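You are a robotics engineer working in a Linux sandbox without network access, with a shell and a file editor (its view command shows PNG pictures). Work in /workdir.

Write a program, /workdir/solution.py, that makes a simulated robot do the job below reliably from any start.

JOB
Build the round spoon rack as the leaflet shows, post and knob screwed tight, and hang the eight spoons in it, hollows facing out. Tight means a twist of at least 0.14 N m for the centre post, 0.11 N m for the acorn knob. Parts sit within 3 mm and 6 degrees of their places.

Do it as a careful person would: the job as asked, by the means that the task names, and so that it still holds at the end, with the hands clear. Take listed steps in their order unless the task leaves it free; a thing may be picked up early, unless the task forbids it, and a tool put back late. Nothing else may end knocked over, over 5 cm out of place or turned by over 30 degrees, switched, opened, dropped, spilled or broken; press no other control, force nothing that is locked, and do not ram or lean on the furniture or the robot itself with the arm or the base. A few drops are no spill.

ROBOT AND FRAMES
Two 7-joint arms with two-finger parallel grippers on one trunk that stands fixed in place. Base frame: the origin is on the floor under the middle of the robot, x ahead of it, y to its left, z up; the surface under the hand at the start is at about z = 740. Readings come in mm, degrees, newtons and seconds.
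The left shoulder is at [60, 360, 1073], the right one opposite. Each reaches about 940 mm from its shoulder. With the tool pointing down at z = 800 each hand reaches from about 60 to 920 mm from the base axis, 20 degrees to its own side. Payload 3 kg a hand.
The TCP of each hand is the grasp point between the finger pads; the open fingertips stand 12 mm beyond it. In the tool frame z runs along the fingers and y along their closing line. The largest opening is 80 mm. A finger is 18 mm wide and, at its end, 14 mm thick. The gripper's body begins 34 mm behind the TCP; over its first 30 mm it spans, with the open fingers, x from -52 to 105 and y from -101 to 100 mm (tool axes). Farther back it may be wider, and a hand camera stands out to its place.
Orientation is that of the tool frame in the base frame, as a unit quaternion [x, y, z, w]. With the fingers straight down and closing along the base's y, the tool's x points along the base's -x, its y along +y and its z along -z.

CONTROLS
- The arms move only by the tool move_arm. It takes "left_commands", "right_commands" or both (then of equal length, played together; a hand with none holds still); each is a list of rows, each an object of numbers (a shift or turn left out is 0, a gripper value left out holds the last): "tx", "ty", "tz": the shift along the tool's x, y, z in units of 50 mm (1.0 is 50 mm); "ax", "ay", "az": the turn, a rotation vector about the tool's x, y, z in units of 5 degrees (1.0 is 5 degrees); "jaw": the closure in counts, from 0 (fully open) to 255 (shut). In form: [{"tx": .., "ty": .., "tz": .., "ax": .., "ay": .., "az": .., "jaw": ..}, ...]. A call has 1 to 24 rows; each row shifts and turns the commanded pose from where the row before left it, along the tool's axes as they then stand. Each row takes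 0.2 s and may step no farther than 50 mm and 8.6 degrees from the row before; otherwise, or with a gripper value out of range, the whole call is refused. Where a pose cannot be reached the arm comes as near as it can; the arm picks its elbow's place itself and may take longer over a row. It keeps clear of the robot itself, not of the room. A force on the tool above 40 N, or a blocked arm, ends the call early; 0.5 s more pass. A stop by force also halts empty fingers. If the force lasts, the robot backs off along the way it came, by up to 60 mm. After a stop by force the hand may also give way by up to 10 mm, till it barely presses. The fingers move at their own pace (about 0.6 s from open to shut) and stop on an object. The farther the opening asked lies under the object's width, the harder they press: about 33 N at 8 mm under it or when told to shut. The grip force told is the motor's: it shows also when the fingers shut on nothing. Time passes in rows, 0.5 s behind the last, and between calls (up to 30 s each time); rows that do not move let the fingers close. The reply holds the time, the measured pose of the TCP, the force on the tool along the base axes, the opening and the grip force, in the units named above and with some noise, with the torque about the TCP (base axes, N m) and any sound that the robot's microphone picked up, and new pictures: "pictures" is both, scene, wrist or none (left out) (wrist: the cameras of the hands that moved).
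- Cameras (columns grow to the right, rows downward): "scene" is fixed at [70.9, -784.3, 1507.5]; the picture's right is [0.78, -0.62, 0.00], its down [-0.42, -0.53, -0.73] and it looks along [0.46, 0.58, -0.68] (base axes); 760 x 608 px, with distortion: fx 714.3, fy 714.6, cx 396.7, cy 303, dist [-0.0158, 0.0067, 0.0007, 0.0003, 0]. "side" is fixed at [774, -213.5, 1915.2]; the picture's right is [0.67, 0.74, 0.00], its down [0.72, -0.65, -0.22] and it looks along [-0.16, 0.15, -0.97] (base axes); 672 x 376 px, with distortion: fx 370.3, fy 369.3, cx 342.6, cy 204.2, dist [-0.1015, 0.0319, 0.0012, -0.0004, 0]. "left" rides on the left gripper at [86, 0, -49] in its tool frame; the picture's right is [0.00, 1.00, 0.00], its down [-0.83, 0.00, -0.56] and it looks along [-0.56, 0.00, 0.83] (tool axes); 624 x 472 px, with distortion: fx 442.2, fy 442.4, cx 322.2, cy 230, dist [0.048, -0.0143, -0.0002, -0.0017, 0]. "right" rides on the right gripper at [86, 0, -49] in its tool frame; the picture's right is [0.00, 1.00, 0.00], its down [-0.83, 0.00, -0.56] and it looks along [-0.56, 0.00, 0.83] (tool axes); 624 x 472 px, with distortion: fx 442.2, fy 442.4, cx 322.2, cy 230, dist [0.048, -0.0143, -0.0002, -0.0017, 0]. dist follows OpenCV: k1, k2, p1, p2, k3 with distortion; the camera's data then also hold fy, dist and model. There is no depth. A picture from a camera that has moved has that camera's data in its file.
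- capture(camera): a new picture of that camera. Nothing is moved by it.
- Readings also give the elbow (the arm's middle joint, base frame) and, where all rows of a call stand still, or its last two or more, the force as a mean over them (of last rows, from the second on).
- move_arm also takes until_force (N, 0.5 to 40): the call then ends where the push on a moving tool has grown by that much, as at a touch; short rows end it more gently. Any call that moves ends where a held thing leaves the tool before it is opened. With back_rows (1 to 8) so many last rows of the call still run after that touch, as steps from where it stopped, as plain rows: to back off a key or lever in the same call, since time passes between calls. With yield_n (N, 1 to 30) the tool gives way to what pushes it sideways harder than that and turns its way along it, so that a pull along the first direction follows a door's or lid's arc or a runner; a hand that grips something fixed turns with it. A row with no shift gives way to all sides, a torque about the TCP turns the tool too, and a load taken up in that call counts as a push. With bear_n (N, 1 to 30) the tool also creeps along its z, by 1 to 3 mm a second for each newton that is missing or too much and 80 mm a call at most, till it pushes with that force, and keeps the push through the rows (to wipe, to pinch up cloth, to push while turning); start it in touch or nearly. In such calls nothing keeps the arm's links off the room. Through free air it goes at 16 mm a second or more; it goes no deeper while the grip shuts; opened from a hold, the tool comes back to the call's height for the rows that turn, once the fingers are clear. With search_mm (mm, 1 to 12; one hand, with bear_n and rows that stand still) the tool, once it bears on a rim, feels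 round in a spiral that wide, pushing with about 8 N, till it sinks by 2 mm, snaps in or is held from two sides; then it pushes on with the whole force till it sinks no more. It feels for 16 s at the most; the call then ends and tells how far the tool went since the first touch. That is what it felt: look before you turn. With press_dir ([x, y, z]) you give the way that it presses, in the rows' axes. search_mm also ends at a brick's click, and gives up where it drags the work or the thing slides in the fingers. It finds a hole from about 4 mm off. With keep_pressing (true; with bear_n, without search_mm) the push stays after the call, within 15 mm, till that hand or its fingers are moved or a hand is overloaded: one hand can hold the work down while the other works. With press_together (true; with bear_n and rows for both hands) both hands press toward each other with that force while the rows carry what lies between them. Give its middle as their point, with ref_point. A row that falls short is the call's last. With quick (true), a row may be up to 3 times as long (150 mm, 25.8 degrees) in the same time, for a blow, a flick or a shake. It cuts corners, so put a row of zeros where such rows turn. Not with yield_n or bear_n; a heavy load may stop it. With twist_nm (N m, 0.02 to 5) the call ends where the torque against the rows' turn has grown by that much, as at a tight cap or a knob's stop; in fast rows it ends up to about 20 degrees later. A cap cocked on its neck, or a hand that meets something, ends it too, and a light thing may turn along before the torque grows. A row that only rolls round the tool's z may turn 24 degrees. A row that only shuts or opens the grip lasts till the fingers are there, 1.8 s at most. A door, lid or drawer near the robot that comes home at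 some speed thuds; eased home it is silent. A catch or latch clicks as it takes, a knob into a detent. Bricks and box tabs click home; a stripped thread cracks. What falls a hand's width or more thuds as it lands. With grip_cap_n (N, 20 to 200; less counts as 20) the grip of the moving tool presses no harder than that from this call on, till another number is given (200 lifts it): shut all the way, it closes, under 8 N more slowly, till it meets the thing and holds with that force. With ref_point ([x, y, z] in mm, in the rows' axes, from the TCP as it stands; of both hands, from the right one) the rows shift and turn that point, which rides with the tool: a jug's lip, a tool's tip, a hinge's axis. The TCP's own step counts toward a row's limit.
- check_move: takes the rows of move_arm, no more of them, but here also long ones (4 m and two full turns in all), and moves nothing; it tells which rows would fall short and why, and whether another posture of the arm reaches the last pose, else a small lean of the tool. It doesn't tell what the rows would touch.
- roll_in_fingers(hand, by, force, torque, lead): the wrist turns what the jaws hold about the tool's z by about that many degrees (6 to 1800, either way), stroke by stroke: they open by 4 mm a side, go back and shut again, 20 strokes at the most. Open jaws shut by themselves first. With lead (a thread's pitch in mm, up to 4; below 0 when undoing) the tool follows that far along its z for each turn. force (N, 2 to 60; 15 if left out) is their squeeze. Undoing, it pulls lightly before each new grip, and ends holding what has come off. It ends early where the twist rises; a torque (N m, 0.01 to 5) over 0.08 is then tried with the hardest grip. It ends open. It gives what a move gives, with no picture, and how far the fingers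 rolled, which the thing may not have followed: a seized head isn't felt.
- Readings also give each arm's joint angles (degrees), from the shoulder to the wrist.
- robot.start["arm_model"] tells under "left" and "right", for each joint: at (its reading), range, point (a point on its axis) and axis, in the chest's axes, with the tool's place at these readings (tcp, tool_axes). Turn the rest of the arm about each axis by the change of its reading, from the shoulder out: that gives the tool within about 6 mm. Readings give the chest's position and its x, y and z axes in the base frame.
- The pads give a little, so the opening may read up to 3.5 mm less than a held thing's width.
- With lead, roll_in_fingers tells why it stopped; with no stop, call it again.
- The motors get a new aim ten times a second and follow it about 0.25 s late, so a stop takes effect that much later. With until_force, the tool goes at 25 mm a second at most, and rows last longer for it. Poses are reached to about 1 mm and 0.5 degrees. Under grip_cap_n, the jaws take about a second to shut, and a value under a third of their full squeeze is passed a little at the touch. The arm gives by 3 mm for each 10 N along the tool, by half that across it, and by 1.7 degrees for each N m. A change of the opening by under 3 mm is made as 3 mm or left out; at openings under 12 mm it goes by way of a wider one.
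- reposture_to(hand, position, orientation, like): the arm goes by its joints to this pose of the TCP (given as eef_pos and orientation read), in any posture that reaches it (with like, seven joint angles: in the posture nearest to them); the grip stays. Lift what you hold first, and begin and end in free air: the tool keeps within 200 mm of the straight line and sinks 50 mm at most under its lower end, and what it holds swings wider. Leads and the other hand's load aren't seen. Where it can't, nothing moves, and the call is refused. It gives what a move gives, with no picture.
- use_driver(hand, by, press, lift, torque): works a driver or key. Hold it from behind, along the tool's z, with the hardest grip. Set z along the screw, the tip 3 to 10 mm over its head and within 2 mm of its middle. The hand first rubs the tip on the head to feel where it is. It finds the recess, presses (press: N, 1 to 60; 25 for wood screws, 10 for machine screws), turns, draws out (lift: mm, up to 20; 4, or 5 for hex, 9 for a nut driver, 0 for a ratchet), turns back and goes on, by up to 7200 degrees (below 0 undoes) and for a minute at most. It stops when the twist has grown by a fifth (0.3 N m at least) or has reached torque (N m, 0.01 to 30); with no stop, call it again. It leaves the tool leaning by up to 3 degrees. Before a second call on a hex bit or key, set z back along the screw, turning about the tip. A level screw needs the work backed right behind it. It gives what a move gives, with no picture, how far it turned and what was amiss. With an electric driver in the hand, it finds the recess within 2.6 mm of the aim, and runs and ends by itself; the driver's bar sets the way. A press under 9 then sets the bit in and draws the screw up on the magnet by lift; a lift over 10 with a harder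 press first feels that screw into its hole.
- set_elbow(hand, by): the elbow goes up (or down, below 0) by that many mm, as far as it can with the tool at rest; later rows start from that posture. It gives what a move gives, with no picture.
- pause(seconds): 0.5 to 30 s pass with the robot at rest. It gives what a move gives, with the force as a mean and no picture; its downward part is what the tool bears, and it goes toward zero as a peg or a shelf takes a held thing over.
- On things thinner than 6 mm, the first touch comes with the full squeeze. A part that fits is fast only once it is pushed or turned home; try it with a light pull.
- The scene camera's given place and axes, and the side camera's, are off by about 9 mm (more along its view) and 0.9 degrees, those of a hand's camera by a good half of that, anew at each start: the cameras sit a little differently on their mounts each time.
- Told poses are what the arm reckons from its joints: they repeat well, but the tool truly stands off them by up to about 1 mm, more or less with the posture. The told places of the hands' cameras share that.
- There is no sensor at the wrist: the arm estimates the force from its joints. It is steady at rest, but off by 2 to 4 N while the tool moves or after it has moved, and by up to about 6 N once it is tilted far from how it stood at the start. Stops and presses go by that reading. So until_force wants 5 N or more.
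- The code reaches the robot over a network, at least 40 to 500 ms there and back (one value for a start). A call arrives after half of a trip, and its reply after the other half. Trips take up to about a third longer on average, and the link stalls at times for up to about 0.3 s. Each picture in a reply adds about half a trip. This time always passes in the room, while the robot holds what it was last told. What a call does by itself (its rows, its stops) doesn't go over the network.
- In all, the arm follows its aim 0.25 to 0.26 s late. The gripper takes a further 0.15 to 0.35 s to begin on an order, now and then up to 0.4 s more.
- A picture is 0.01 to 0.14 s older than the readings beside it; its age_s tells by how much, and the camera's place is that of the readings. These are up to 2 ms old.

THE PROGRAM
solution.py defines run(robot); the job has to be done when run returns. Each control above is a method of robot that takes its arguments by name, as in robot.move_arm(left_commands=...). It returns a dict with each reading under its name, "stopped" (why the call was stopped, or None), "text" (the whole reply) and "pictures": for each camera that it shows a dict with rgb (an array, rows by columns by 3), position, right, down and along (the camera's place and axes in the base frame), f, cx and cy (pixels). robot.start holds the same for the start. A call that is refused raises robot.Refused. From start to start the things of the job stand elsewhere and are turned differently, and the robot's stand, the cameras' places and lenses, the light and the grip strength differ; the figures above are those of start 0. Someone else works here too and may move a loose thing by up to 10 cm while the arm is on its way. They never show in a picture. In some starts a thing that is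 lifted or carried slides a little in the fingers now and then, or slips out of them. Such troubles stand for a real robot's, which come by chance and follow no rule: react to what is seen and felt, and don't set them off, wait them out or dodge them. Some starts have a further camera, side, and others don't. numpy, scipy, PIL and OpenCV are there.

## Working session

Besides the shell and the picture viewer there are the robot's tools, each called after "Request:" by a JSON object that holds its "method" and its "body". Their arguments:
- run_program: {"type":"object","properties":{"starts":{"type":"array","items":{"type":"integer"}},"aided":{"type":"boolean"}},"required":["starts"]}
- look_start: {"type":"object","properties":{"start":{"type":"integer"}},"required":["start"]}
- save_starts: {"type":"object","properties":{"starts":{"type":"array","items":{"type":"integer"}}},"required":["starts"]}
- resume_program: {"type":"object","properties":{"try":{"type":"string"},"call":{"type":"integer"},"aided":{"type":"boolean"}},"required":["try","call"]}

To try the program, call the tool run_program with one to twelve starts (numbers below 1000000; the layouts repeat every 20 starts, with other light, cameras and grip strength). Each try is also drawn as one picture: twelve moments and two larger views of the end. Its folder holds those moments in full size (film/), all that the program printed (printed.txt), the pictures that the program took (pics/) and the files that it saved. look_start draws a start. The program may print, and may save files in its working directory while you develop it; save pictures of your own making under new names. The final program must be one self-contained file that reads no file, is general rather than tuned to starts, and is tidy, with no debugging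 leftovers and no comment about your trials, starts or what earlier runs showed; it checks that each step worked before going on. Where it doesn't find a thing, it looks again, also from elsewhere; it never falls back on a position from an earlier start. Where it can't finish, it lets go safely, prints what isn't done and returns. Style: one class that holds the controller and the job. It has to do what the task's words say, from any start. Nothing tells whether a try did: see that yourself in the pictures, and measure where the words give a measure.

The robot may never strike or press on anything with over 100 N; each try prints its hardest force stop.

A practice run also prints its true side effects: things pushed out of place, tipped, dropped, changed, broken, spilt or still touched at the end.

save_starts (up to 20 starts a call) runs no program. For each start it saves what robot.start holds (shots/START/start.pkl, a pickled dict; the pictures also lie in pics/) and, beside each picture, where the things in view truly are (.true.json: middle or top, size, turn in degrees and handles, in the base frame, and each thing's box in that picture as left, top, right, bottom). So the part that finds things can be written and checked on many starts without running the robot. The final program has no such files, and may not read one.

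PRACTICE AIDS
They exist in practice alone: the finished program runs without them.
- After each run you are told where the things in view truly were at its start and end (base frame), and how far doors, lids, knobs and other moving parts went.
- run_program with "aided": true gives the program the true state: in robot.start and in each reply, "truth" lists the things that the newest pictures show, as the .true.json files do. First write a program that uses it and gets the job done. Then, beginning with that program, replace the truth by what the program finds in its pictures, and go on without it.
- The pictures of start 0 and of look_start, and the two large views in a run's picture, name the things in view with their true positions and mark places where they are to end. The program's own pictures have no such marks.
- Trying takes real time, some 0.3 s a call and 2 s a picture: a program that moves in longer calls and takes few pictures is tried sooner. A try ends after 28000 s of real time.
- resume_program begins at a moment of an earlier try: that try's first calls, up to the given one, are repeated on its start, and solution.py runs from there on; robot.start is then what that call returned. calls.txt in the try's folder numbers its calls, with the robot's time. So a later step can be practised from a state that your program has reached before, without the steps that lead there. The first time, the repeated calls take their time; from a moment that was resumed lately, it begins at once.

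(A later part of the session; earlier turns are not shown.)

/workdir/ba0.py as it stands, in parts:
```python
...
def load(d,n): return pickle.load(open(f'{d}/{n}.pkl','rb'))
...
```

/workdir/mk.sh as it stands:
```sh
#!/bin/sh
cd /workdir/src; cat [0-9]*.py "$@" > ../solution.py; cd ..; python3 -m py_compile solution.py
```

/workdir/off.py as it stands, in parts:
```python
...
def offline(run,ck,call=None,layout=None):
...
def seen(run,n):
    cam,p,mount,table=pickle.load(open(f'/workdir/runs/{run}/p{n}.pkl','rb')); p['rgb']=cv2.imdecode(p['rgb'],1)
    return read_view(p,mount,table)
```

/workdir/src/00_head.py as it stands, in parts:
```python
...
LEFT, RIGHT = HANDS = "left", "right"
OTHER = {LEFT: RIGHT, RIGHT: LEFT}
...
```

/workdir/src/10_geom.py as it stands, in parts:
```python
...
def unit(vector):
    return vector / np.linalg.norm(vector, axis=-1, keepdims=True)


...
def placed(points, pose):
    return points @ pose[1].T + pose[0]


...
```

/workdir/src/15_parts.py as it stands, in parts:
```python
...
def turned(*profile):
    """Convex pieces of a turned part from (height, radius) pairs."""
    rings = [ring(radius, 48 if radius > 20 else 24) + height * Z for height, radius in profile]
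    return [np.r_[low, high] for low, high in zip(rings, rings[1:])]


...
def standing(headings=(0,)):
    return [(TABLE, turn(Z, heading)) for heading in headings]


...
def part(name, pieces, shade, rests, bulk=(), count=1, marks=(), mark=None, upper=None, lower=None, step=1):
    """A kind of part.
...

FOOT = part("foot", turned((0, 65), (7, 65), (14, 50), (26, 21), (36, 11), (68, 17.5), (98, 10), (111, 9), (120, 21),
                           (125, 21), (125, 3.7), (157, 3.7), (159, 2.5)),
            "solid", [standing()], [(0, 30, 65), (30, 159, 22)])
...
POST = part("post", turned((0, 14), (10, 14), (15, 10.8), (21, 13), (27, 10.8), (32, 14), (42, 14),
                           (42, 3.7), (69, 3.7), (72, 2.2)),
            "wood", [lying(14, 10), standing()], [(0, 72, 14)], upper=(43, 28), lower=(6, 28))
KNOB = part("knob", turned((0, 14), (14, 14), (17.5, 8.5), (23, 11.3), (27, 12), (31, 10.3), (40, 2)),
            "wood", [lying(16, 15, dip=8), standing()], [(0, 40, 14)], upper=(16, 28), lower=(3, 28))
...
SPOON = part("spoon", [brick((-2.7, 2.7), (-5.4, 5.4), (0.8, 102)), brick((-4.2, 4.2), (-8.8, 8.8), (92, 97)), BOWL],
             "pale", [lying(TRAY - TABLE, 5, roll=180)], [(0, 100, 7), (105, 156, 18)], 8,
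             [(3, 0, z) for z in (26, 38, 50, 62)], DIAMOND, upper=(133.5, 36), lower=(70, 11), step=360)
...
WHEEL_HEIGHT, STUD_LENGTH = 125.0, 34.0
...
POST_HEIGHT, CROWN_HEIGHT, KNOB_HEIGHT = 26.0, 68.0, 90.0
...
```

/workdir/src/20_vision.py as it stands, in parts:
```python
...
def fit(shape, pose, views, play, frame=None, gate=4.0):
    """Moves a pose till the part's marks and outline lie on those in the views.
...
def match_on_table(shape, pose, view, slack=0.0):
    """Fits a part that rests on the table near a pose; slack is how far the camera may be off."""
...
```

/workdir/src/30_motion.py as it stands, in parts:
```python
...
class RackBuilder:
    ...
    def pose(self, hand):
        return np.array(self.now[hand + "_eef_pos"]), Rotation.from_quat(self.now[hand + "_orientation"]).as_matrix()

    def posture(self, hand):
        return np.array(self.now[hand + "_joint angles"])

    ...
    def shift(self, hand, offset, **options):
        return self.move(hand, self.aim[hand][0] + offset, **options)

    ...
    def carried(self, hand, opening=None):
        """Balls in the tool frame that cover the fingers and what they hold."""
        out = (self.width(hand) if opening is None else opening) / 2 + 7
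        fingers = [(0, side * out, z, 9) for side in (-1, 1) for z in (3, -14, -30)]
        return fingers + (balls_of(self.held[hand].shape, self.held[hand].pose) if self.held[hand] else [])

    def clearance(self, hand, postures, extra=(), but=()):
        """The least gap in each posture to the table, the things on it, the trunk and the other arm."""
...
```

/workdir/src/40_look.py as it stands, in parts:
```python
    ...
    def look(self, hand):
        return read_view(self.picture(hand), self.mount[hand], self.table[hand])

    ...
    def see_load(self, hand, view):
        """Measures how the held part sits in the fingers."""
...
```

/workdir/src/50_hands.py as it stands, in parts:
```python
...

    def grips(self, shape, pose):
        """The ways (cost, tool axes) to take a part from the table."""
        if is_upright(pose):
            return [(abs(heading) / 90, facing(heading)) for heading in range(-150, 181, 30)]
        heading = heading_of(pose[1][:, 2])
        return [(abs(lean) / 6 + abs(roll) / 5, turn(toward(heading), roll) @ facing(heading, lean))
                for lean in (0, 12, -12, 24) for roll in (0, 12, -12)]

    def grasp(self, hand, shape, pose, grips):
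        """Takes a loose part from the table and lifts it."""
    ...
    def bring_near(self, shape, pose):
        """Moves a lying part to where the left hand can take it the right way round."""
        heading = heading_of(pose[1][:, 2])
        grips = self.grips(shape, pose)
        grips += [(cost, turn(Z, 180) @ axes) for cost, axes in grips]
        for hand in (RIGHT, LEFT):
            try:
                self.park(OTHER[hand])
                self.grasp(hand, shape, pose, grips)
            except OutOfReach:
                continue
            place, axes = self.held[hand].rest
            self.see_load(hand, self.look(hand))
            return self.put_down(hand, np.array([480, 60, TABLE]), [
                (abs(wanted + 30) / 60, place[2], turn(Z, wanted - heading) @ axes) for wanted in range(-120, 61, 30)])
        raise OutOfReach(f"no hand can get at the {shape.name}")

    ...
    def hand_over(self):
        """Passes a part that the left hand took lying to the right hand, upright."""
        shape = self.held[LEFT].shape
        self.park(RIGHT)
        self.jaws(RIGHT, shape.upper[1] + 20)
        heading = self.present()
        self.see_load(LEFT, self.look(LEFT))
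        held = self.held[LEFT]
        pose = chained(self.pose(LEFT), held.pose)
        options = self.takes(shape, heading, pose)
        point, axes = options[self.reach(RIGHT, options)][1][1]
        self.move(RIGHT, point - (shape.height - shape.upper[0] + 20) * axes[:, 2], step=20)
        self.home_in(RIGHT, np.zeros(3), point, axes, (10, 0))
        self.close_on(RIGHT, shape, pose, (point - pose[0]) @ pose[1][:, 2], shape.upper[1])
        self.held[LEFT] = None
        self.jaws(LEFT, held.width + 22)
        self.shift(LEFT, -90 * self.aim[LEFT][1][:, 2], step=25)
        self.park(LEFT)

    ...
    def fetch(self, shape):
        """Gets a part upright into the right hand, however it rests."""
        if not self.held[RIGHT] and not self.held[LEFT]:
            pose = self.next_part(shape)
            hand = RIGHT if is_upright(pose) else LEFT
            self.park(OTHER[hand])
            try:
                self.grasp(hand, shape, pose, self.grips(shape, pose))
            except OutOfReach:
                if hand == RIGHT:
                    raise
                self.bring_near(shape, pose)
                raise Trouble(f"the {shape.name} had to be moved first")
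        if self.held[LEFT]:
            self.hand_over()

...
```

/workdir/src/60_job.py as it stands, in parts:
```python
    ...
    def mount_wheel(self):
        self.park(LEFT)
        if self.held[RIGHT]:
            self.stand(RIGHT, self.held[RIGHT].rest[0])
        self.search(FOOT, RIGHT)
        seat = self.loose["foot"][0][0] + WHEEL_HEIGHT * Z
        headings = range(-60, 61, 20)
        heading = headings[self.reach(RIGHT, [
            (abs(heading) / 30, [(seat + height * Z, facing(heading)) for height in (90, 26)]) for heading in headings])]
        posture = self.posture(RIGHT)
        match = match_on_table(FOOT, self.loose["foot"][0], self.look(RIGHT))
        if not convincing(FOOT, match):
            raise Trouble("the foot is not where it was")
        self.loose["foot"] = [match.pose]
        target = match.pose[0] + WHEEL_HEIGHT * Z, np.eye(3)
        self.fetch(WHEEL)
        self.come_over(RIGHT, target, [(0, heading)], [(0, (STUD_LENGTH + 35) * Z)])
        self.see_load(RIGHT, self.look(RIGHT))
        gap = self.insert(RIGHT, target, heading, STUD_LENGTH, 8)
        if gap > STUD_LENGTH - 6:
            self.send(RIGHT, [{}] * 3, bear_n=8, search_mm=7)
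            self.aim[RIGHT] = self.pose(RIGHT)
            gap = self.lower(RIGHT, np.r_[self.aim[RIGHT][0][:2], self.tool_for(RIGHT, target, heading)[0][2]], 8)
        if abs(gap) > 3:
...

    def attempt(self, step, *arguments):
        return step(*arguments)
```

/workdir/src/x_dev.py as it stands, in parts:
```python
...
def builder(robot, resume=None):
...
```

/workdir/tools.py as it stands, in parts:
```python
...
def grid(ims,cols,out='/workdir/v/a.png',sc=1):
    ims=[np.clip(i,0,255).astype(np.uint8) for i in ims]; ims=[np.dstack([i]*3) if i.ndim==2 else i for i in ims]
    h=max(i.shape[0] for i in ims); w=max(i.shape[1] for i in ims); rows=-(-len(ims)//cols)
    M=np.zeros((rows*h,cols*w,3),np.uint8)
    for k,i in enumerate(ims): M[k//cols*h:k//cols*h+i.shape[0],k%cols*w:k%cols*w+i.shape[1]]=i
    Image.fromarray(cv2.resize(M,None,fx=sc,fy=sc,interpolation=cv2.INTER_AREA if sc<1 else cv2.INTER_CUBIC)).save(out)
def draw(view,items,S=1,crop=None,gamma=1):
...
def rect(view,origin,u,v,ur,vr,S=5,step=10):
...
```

```bash
cd /workdir && python3 - <<'E'
p='src/50_hands.py'; s=open(p).read()
s=s.replace('''    def grips(self, shape, pose):
        """The ways (cost, tool axes) to take a part from the table."""''','''    def grips(self, pose, leans=(0, -12, 10, -24)):
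        """The ways (cost, tool axes) to take a part from the table; more lean leaves no room to pass it on."""''')
s=s.replace("for lean in (0, 12, -12, 24) for roll in (0, 12, -12)]","for lean in leans for roll in (0, 12, -12)]")
s=s.replace("grips = self.grips(shape, pose)\n","grips = self.grips(pose, (0, 12, -12, 24, -24, 36))\n")
s=s.replace("self.grasp(hand, shape, pose, self.grips(shape, pose))","self.grasp(hand, shape, pose, self.grips(pose))")
s=s.replace("""        self.see_load(LEFT, self.look(LEFT))
        held = self.held[LEFT]""","""        if shape is SPOON:
            self.see_load(LEFT, self.look(LEFT))
        held = self.held[LEFT]""")
s=s.replace("""            self.see_load(hand, self.look(hand))
            return self.put_down""","""            return self.put_down""")
open(p,'w').write(s)
p='src/60_job.py'; s=open(p).read()
s=s.replace('''    def attempt(self, step, *arguments):
        return step(*arguments)''','''    def back_off(self):
        """Lifts each hand that is down among the things."""
        for hand in HANDS:
            self.aim[hand] = position, axes = self.pose(hand)
            if self.clearance(hand, self.posture(hand)[None], self.carried(hand), but=(OTHER[hand],))[0] < 20:
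                self.shift(hand, 70 * Z, step=15)

    def attempt(self, step, *arguments, tries=4):
        """Does a step, and does it again when it has gone wrong."""
        for left in range(tries - 1, -1, -1):
            try:
                return step(*arguments)
            except Trouble as trouble:
                print(f"{trouble}" + "; trying again" * bool(left))
                if not left:
                    raise
                self.back_off()''')
open(p,'w').write(s)
E
cat > src/x3.py <<'E'
def run(robot):
    b=builder(robot,('025_start0',74))
    b.attempt(b.upend,KNOB); b.attempt(b.mount_wheel); b.attempt(b.screw_on,POST,POST_HEIGHT); b.attempt(b.park,LEFT)
E
./mk.sh x_dev.py x3.py; sed -n 45,52p runs/025_start0/calls.txt | cut -c1-100; sed -n 72,78p runs/025_start0/calls.txt | cut -c1-100
```

```text
45 70.3 s reposture_to
46 70.4 s capture
47 71.8 s move_arm
48 75.5 s reposture_to
49 75.7 s capture
50 77.0 s move_arm
51 79.6 s move_arm
52 80.9 s move_arm
72 114.9 s move_arm
73 116.4 s move_arm
74 118.2 s move_arm
75 120.7 s reposture_to
76 122.1 s move_arm
77 124.2 s reposture_to
78 125.6 s reposture_to
```

Request:
{"method": "resume_program", "body": {"try": "025_start0", "call": 74}}

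```text
start 0: the program crashed; ended at 188 s after 47 calls; force stops 0; side effects: none; picture: runs/026_start0/film.png
truly, at the start (base frame, mm): spoon rack foot middle [692.0, -95.0, 819.0], turned 74.0 degrees; large spoon wheel middle [703.0, -312.0, 753.0], turned -96.0 degrees; small crown wheel middle [563.0, -565.0, 751.0], turned 16.0 degrees; boxwood spindle middle [498.0, -210.0, 784.0], turned -99.0 degrees; boxwood spindle middle [491.0, -252.0, 784.0], turned -99.0 degrees; boxwood spindle middle [484.0, -293.0, 784.0], turned -99.0 degrees; boxwood spindle middle [478.0, -335.0, 784.0], turned -99.0 degrees; boxwood spindle middle [541.0, -218.0, 784.0], turned -99.0 degrees; boxwood spindle middle [535.0, -259.0, 784.0], turned -99.0 degrees; boxwood spindle middle [528.0, -300.0, 784.0], turned -99.0 degrees; boxwood spindle middle [521.0, -342.0, 784.0], turned -99.0 degrees; boxwood spoon middle [529.0, 280.0, 756.0], turned -81.0 degrees; boxwood spoon middle [538.0, 223.0, 756.0], turned -81.0 degrees; boxwood spoon middle [547.0, 165.0, 756.0], turned -81.0 degrees; boxwood spoon middle [555.0, 108.0, 756.0], turned -81.0 degrees; boxwood spoon middle [853.0, 296.0, 756.0], turned -127.0 degrees
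truly, at the end (base frame, mm): spoon rack foot middle [692.0, -95.0, 819.0], turned 74.0 degrees; large spoon wheel middle [703.0, -312.0, 753.0], turned -96.0 degrees; small crown wheel middle [563.0, -565.0, 751.0], turned 16.0 degrees; boxwood spindle middle [498.0, -210.0, 784.0], turned -99.0 degrees; boxwood spindle middle [491.0, -252.0, 784.0], turned -99.0 degrees; boxwood spindle middle [484.0, -293.0, 784.0], turned -99.0 degrees; boxwood spindle middle [478.0, -335.0, 784.0], turned -99.0 degrees; boxwood spindle middle [541.0, -218.0, 784.0], turned -99.0 degrees; boxwood spindle middle [535.0, -259.0, 784.0], turned -99.0 degrees; boxwood spindle middle [528.0, -300.0, 784.0], turned -99.0 degrees; boxwood spindle middle [521.0, -342.0, 784.0], turned -99.0 degrees; boxwood spoon middle [529.0, 280.0, 756.0], turned -81.0 degrees; boxwood spoon middle [538.0, 223.0, 756.0], turned -81.0 degrees; boxwood spoon middle [547.0, 165.0, 756.0], turned -81.0 degrees; boxwood spoon middle [555.0, 108.0, 756.0], turned -81.0 degrees; boxwood spoon middle [853.0, 296.0, 756.0], turned -127.0 degrees
the foot is not where it was; trying again
the foot is not where it was; trying again
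the foot is not where it was; trying again
the foot is not where it was
Traceback (most recent call last):
  File "solution.py", line 1369, in run
    b.attempt(b.upend,KNOB); b.attempt(b.mount_wheel); b.attempt(b.screw_on,POST,POST_HEIGHT); b.attempt(b.park,LEFT)
                             ~~~~~~~~~^^^^^^^^^^^^^^^
  File "solution.py", line 1348, in g
    try: out = f(*a, **k)
               ~^^^^^^^^^
  File "solution.py", line 1293, in attempt
    return step(*arguments)
  File "solution.py", line 1348, in g
    try: out = f(*a, **k)
               ~^^^^^^^^^
  File "solution.py", line 1212, in mount_wheel
    raise Trouble("the foot is not where it was")
<run_path>.Trouble: the foot is not where it was
```

```bash
cd /workdir && cat runs/026_start0/log.txt | cut -c1-200 | head -75; cat > t.py <<'E'
exec(open('tools.py').read()); exec(open('off.py').read())
b=offline('026_start0',74)
ims=[]
ns=sorted(int(f.split('/p')[-1][:-4]) for f in glob.glob('runs/026_start0/p*.pkl')); print(ns)
for n in ns[-2:]:
    v=seen('026_start0',n); m=match_on_table(FOOT,b.loose['foot'][0],v); print(m); ims.append(draw(v,[(FOOT,m.pose)]))
grid(ims,2)
E
python3 t.py
```

```text
  74 > attempt upend knob
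  74  > upend knob
  74   > fetch knob
  75    . repo r [329.8, -560.3, 1150.3] F[1.3, 4.5, -1.0] Tz-0.04 w45.8 q[-16, -43, -16, 144, -11, 78, -26] t120.7   
  75    > grasp left knob ([567.9, -96.5, 756.0],<x-1.9 z[-56.7, 1.9, -8.0]>) ((0.00,<x-1.9 z[0.0, 0.0, -57.3]>),(2.40,<x-1.9 z[-0.4, -11.9, -56.0]>),(2.40,<x-1.9 z[0.4, 11.9, -56.0]>),(2.00,<x-1.9 z[
  76     . move l [329.8, 560.2, 1150.1] F[-1.4, 1.1, 0.8] Tz0.11 w45.8 q[-17, -43, -15, 144, -10, 78, -26] t122.1   
  77     . repo l [603.6, 342.2, 1070.8] F[-0.5, 3.0, -0.3] Tz0.04 w45.8 q[7, -2, -1, 123, -17, 57, -74] t124.3   
  78     . repo l [564.6, -96.3, 842.6] F[-0.9, 1.9, -0.3] Tz0.03 w45.8 q[30, 38, 13, 102, -25, 35, -121] t126.2   
  80     . move l [562.6, -95.9, 813.7] F[-1.5, 1.0, 0.2] Tz0.2 w45.8 q[31, 41, 12, 102, -27, 33, -119] t127.6   
  80     > home_in left [0.0, 0.0, 0.0] [562.9, -95.3, 758.1] <x-1.1 z[9.9, -0.2, -56.4]> (14,6,0)
  81      . move l [562.7, -94.8, 772.3] F[-0.5, 1.8, 0.0] Tz0.08 w45.8 q[32, 46, 10, 100, -29, 30, -117] t130.2 {'until_force': 14}  
  82      . move l [562.9, -96.1, 763.9] F[-0.8, 1.7, -0.2] Tz0.17 w45.8 q[33, 47, 10, 99, -29, 29, -117] t131.4 {'until_force': 14}  
  83      . move l [563.1, -95.0, 758.3] F[-0.9, 1.7, -0.4] Tz-0.05 w45.8 q[33, 48, 10, 99, -29, 29, -117] t132.7 {'until_force': 14}  
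  83     < home_in = [562.7, -95.3, 758.1]
  83     > close_on left knob ([565.8, -95.3, 756.0],<x-1.1 z[-56.7, 1.1, -8.0]>) 3 28
  84      . move l [563.1, -95.0, 758.2] F[-0.9, 1.7, -0.3] Tz-0.05 w26.9 q[33, 48, 10, 99, -29, 29, -117] t134.4   
  85     . move l [562.7, -94.4, 787.4] F[-1.4, 1.3, -0.4] Tz-0.01 w26.9 q[32, 44, 11, 101, -28, 31, -118] t135.7   
  86     . move l [562.5, -94.3, 822.4] F[-0.6, 1.0, -1.2] Tz0.13 w26.9 q[32, 40, 12, 102, -26, 34, -120] t136.7   
  86    > hand_over
  87     . move r [330.0, -560.2, 1150.2] F[-2.2, 0.9, 0.2] Tz0.18 w48.8 q[-16, -43, -16, 144, -11, 78, -25] t138.1   
  87     > present
  88      . repo l [445.6, -1.5, 827.4] F[2.0, 1.9, 0.8] Tz-0.03 w26.9 q[23, 32, 13, 112, 23, 63, -130] t140.4   
  89      . repo l [479.9, -0.5, 915.0] F[0.3, 2.0, 1.3] Tz-0.08 w26.9 q[10, 39, 10, 108, 67, 96, -147] t142.3   
  89     < present = -130
  90     . repo r [507.8, -342.0, 1107.2] F[-0.2, 1.3, 1.7] Tz0.1 w48.8 q[7, -19, -3, 134, -6, 65, -17] t144.6   
  91     . repo r [477.1, -3.8, 1002.4] F[-0.3, 1.2, -0.6] Tz0.11 w48.8 q[25, 5, 16, 124, -2, 52, -8] t146.1   
  92     . move r [478.3, -2.9, 986.8] F[-1.0, 0.7, 3.4] Tz0.04 w48.8 q[25, 6, 16, 124, -2, 50, -8] t147.7   
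  92     > home_in right [0.0, 0.0, 0.0] [478.2, -2.5, 942.6] <x-130.0 z[0.1, 0.0, -57.3]> (10,0)
  93      . move r [478.3, -2.2, 952.5] F[-1.3, 0.8, 2.5] Tz0.12 w48.8 q[31, 9, 10, 126, -2, 45, -8] t150.0 {'until_force': 14}  
  94      . move r [477.7, -2.3, 942.3] F[-1.6, 3.2, 2.1] Tz0.05 w48.8 q[31, 10, 10, 126, -2, 44, -8] t151.4 {'until_force': 14}  
  94     < home_in = [478.6, -2.9, 942.6]
  94     > close_on right knob ([478.3, -2.5, 912.6],<x-130.1 z[-0.1, -0.0, 57.3]>) 30.00 28
  95      . move r [477.7, -2.3, 942.4] F[-1.3, 2.8, 1.9] Tz0.04 w24.3 q[31, 10, 10, 126, -2, 44, -8] t153.1   
  96     . move l [479.9, 0.4, 915.2] F[1.0, 2.2, 1.2] Tz0.02 w49.0 q[10, 39, 10, 108, 67, 96, -147] t154.6   
  97     . move l [537.0, 68.9, 918.3] F[2.2, 1.7, 1.1] Tz-0.11 w49.0 q[4, 43, 7, 99, 61, 103, -144] t156.0   
  98     . repo l [500.0, 350.3, 1051.0] F[0.1, 1.3, 0.8] Tz0.08 w49.0 q[-6, 1, -5, 121, 26, 90, -86] t159.0   
  99     . repo l [329.9, 560.0, 1149.5] F[-1.0, 0.6, -1.0] Tz0.01 w49.0 q[-20, -42, -13, 144, -9, 77, -28] t161.3   
  99   > stand right [536.0, -20.0, 740.0]
  99    > put_down right [536.0, -20.0, 740.0] ((1.50,740.00,<x45.0 z[-0.0, -0.0, 57.3]>),(1.00,740.00,<x90.0 z[0.0, -0.0, 57.3]>),(0.50,740.00,<x135.0 z[0.0, -0.0, 57.3]>),(0.00,740.00,<x-180.0 z[0.0
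 100     . repo r [487.2, -23.8, 839.7] F[-1.3, 2.4, 1.3] Tz0.22 w24.3 q[32, 21, 6, 129, -4, 30, 41] t163.9   
 101     . move r [488.0, -23.9, 791.8] F[0.3, 2.2, -0.4] Tz0.0 w24.3 q[33, 28, 5, 128, -5, 24, 42] t165.1   
 101     > lower right [487.8, -24.0, 769.8] 6
 102      . move r [488.4, -24.2, 769.2] F[-2.4, 3.0, 0.5] Tz0.11 w24.3 q[33, 31, 4, 126, -5, 22, 42] t167.1 {'until_force': 6} STOP stopped in row 6 (right hand): the force on the tool changed by as 
 102     < lower = -0.60
 102     > let_go right 50.00 spare=20
 103      . move r [488.3, -24.2, 769.1] F[-2.4, 2.8, 0.5] Tz0.11 w44.5 q[33, 31, 4, 126, -5, 22, 42] t168.4   
 104      . move r [487.7, -23.6, 819.1] F[-1.7, 1.5, -0.6] Tz-0.07 w44.5 q[32, 24, 5, 128, -4, 28, 41] t169.8   
 104 > attempt mount_wheel
 104  > mount_wheel
 104   > search foot right
 105    . repo r [617.7, -58.5, 911.4] F[-2.6, 1.5, 0.5] Tz0.04 w44.5 q[22, 28, 3, 102, 14, 56, 53] t171.6   
 106    . repo r [715.4, -131.0, 1011.1] F[-3.6, 2.2, -0.1] Tz-0.13 w44.5 q[9, 36, 3, 76, 31, 81, 62] t173.2   
 108   . repo r [692.6, -94.5, 954.8] F[0.3, 0.6, 1.3] Tz0.14 w44.5 q[20, 31, 3, 93, -2, 57, 24] t175.2   
 109  ! mount_wheel Trouble the foot is not where it was
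 109  > back_off
 109  > mount_wheel
 109   > search foot right
 110    . repo r [713.5, -132.5, 1011.3] F[-1.2, 2.9, -1.4] Tz-0.05 w44.5 q[9, 36, 3, 77, 31, 81, 62] t177.4   
 112   . repo r [692.8, -94.8, 954.6] F[-2.8, 4.1, 2.0] Tz-0.05 w44.5 q[20, 31, 3, 93, -2, 57, 24] t179.4   
 113  ! mount_wheel Trouble the foot is not where it was
 113  > back_off
 113  > mount_wheel
 113   > search foot right
 114    . repo r [713.8, -132.2, 1010.8] F[-2.2, 1.4, 1.1] Tz-0.11 w44.5 q[9, 36, 3, 77, 31, 81, 62] t181.6   
 116   . repo r [691.5, -94.7, 955.2] F[-0.5, 0.8, -0.4] Tz0.15 w44.5 q[19, 30, 5, 93, -3, 57, 24] t183.6   
 117  ! mount_wheel Trouble the foot is not where it was
 117  > back_off
 117  > mount_wheel
 117   > search foot right
 118    . repo r [713.4, -132.0, 1011.2] F[-3.0, 1.8, -0.2] Tz-0.15 w44.5 q[9, 36, 2, 77, 31, 81, 62] t185.8   
 120   . repo r [692.2, -95.1, 954.5] F[0.1, 0.9, 0.6] Tz0.15 w44.5 q[21, 30, 2, 93, -1, 57, 23] t187.8   
 121  ! mount_wheel Trouble the foot is not where it was
 121 ! attempt Trouble the foot is not where it was
[79, 107, 109, 111, 113, 115, 117, 119, 121]
namespace(pose=(array([692.1 , -94.84, 740.  ]), array([[1., 0., 0.],
       [0., 1., 0.],
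       [0., 0., 1.]])), marks=np.int64(0), outline=np.float64(0.859504132231405))
namespace(pose=(array([693.58, -94.11, 740.  ]), array([[1., 0., 0.],
       [0., 1., 0.],
       [0., 0., 1.]])), marks=np.int64(0), outline=np.float64(0.4659654646612132))
```

View /workdir/v/a.png

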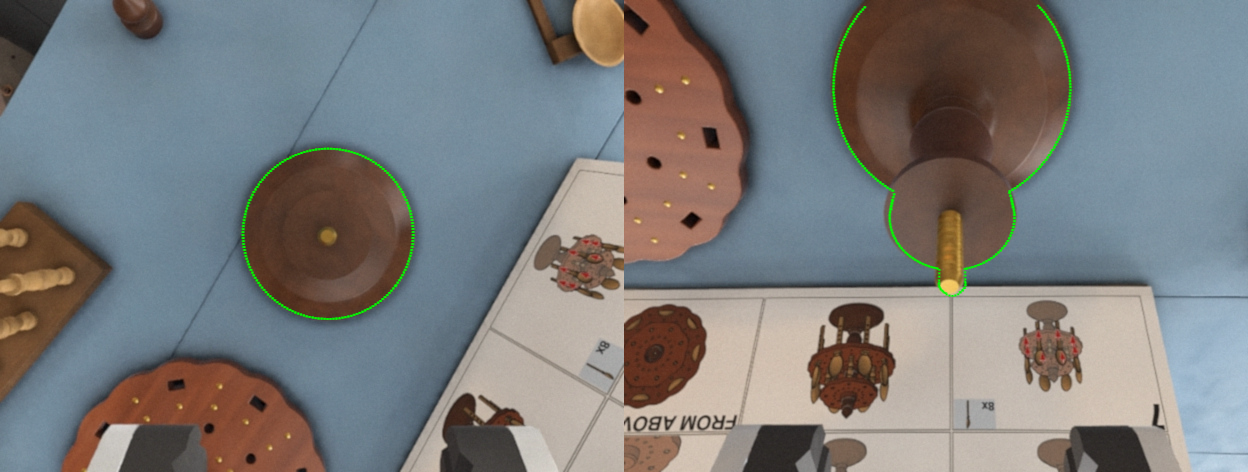

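```bash
cd /workdir && python3 -c "
import json,glob
f=glob.glob('shots/0/pics/*scene*.true.json')[0]
for t in json.load(open(f))[:5]: print(t)
"; cat > t.py <<'E'
exec(open('tools.py').read()); exec(open('off.py').read())
v=seen('026_start0',121)
o=np.array([692.2,-94.9,740])
a=rect(v,o+125*Z,Y*-1,X,(-40,40),(-40,40),S=7,step=5)
b=rect(v,o+7*Z,Y*-1,X,(-80,80),(-80,80),S=3.5,step=10)
d=o+140*Z-v.position; d[2]=0; u=np.cross(unit(d),Z)
c=rect(v,o,u,Z,(-40,40),(100,180),S=7,step=5)
grid([a,b,c],3)
E
python3 t.py
```

```text
Traceback (most recent call last):
  File "<string>", line 4, in <module>
    for t in json.load(open(f))[:5]: print(t)
             ~~~~~~~~~~~~~~~~~~^^^^
KeyError: slice(None, 5, None)
```

View /workdir/v/a.png

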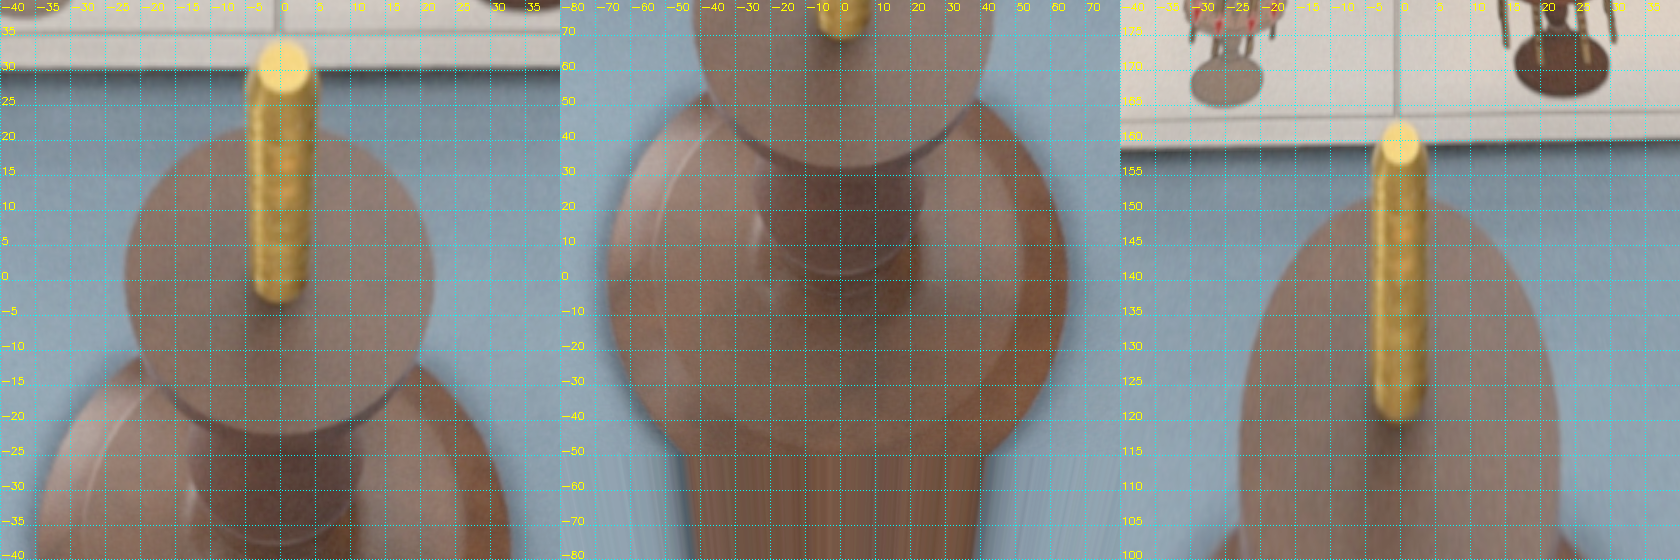

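```bash
cd /workdir && python3 - <<'E'
import json,glob
f=glob.glob('shots/0/pics/*scene*.true.json')[0]
d=json.load(open(f)); print([ (t['name'],t.get('size')) for t in list(d.values())[-1]][:4] if isinstance(list(d.values())[-1],list) else d.keys())
E
cat > t.py <<'E'
exec(open('tools.py').read()); exec(open('off.py').read())
vs=[seen('026_start0',n) for n in (109,113,117,121,119)]
for rb,hb,rp in ((65,7,21),(65,7,22),(65.5,7,22),(65,9,22),(66,7,22),(66,9,22)):
    F=part("foot", turned((0, rb), (hb, rb), (14, 50), (26, 21), (36, 11), (68, 17.5), (98, 10), (111, 9), (120, rp),(125, rp), (125, 3.9), (157, 3.9), (159, 2.7)),"solid", [standing()], [(0, 30, 65), (30, 159, 22)])
    p=(np.array([692.1,-94.8,740]),np.eye(3))
    print(rb,hb,rp,[(placed(125*Z,m.pose)[:2],round(m.outline,2)) for v in vs for m in [fit(F,p,[v],[4,4,0.3,0.7,0.7,0],(p[0]+125*Z,np.eye(3)))]])
E
python3 t.py
```

```text
[('spoon rack foot', [130.0, 130.0, 159.0]), ('large spoon wheel', [196.0, 196.0, 26.0]), ('small crown wheel', [126.0, 126.0, 22.0]), ('boxwood spindle', [13.0, 13.0, 76.0])]
65 7 21 [(array([692.41, -94.49]), np.float64(0.8)), (array([692.64, -94.65]), np.float64(0.79)), (array([692.68, -94.58]), np.float64(0.79)), (array([692.25, -94.76]), np.float64(0.79)), (array([691.98, -94.65]), np.float64(0.99))]
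65 7 22 [(array([691.62, -94.5 ]), np.float64(0.96)), (array([691.84, -94.67]), np.float64(0.96)), (array([691.9 , -94.58]), np.float64(0.96)), (array([691.49, -94.76]), np.float64(0.96)), (array([691.98, -94.65]), np.float64(0.99))]
65.5 7 22 [(array([692.02, -94.51]), np.float64(0.97)), (array([692.23, -94.67]), np.float64(0.96)), (array([692.3 , -94.59]), np.float64(0.97)), (array([691.84, -94.76]), np.float64(0.96)), (array([691.97, -94.75]), np.float64(0.99))]
65 9 22 [(array([692.05, -94.51]), np.float64(0.97)), (array([692.27, -94.68]), np.float64(0.96)), (array([692.33, -94.59]), np.float64(0.96)), (array([691.86, -94.76]), np.float64(0.96)), (array([691.97, -94.71]), np.float64(0.99))]
66 7 22 [(array([692.7 , -94.52]), np.float64(0.97)), (array([692.87, -94.68]), np.float64(0.97)), (array([692.95, -94.6 ]), np.float64(0.97)), (array([692.5 , -94.78]), np.float64(0.96)), (array([691.96, -94.88]), np.float64(0.99))]
66 9 22 [(array([693.41, -94.53]), np.float64(0.96)), (array([693.65, -94.69]), np.float64(0.95)), (array([693.69, -94.59]), np.float64(0.95)), (array([693.27, -94.76]), np.float64(0.95)), (array([691.96, -94.98]), np.float64(0.99))]
```

```bash
cd /workdir && python3 - <<'E'
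p='src/15_parts.py'; s=open(p).read()
s=s.replace("""turned((0, 65), (7, 65), (14, 50), (26, 21), (36, 11), (68, 17.5), (98, 10), (111, 9), (120, 21),
                           (125, 21), (125, 3.7), (157, 3.7), (159, 2.5)),""","""turned((0, 65), (8, 65), (14, 50), (26, 21), (36, 11), (68, 17.5), (98, 10), (111, 9), (120, 22),
                           (125, 22), (125, 3.9), (157, 3.9), (159, 2.7)),""")
open(p,'w').write(s)
p='src/60_job.py'; s=open(p).read()
s=s.replace("""        posture = self.posture(RIGHT)
        match = match_on_table(FOOT, self.loose["foot"][0], self.look(RIGHT))
""","""        match = fit(FOOT, self.loose["foot"][0], [self.look(RIGHT)], [4, 4, 0.3, 0.7, 0.7, 0], (seat, np.eye(3)))
""")
s=s.replace("""        self.loose["foot"] = [match.pose]
        target = match.pose[0] + WHEEL_HEIGHT * Z, np.eye(3)
""","""        target = np.r_[placed(WHEEL_HEIGHT * Z, match.pose)[:2], seat[2]], np.eye(3)
""")
open(p,'w').write(s)
E
cat > src/x3.py <<'E'
def run(robot):
    b=builder(robot,('026_start0',104))
    b.attempt(b.mount_wheel); b.attempt(b.screw_on,POST,POST_HEIGHT); b.attempt(b.park,LEFT)
E
./mk.sh x_dev.py x3.py
```

```text
(no output)
```

Request:
{"method": "resume_program", "body": {"try": "026_start0", "call": 104}}

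```text
start 0: the program ran to its end; ended at 286 s after 92 calls; force stops 1, the hardest at 54 N; side effects: none; picture: runs/027_start0/film.png
truly, at the start (base frame, mm): spoon rack foot middle [692.0, -95.0, 819.0], turned 74.0 degrees; large spoon wheel middle [703.0, -312.0, 753.0], turned -96.0 degrees; small crown wheel middle [563.0, -565.0, 751.0], turned 16.0 degrees; boxwood spindle middle [498.0, -210.0, 784.0], turned -99.0 degrees; boxwood spindle middle [491.0, -252.0, 784.0], turned -99.0 degrees; boxwood spindle middle [484.0, -293.0, 784.0], turned -99.0 degrees; boxwood spindle middle [478.0, -335.0, 784.0], turned -99.0 degrees; boxwood spindle middle [541.0, -218.0, 784.0], turned -99.0 degrees; boxwood spindle middle [535.0, -259.0, 784.0], turned -99.0 degrees; boxwood spindle middle [528.0, -300.0, 784.0], turned -99.0 degrees; boxwood spindle middle [521.0, -342.0, 784.0], turned -99.0 degrees; boxwood spoon middle [529.0, 280.0, 756.0], turned -81.0 degrees; boxwood spoon middle [538.0, 223.0, 756.0], turned -81.0 degrees; boxwood spoon middle [547.0, 165.0, 756.0], turned -81.0 degrees; boxwood spoon middle [555.0, 108.0, 756.0], turned -81.0 degrees; boxwood spoon middle [853.0, 296.0, 756.0], turned -127.0 degrees
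truly, at the end (base frame, mm): spoon rack foot middle [691.0, -94.0, 819.0], turned 74.0 degrees; large spoon wheel middle [691.0, -94.0, 878.0], turned -94.0 degrees; small crown wheel middle [563.0, -565.0, 751.0], turned 16.0 degrees; boxwood spindle middle [505.0, -262.0, 784.0], turned -117.0 degrees; boxwood spindle middle [487.0, -299.0, 784.0], turned -117.0 degrees; boxwood spindle middle [468.0, -337.0, 784.0], turned -116.0 degrees; boxwood spindle middle [449.0, -374.0, 784.0], turned -116.0 degrees; boxwood spindle middle [544.0, -281.0, 784.0], turned -116.0 degrees; boxwood spindle middle [525.0, -318.0, 784.0], turned -116.0 degrees; boxwood spindle middle [507.0, -356.0, 784.0], turned -116.0 degrees; boxwood spindle middle [482.0, -396.0, 785.0], turned -118.0 degrees; boxwood spoon middle [529.0, 280.0, 756.0], turned -81.0 degrees; boxwood spoon middle [538.0, 223.0, 756.0], turned -81.0 degrees; boxwood spoon middle [547.0, 165.0, 756.0], turned -81.0 degrees; boxwood spoon middle [555.0, 108.0, 756.0], turned -81.0 degrees; boxwood spoon middle [853.0, 296.0, 756.0], turned -127.0 degrees
```

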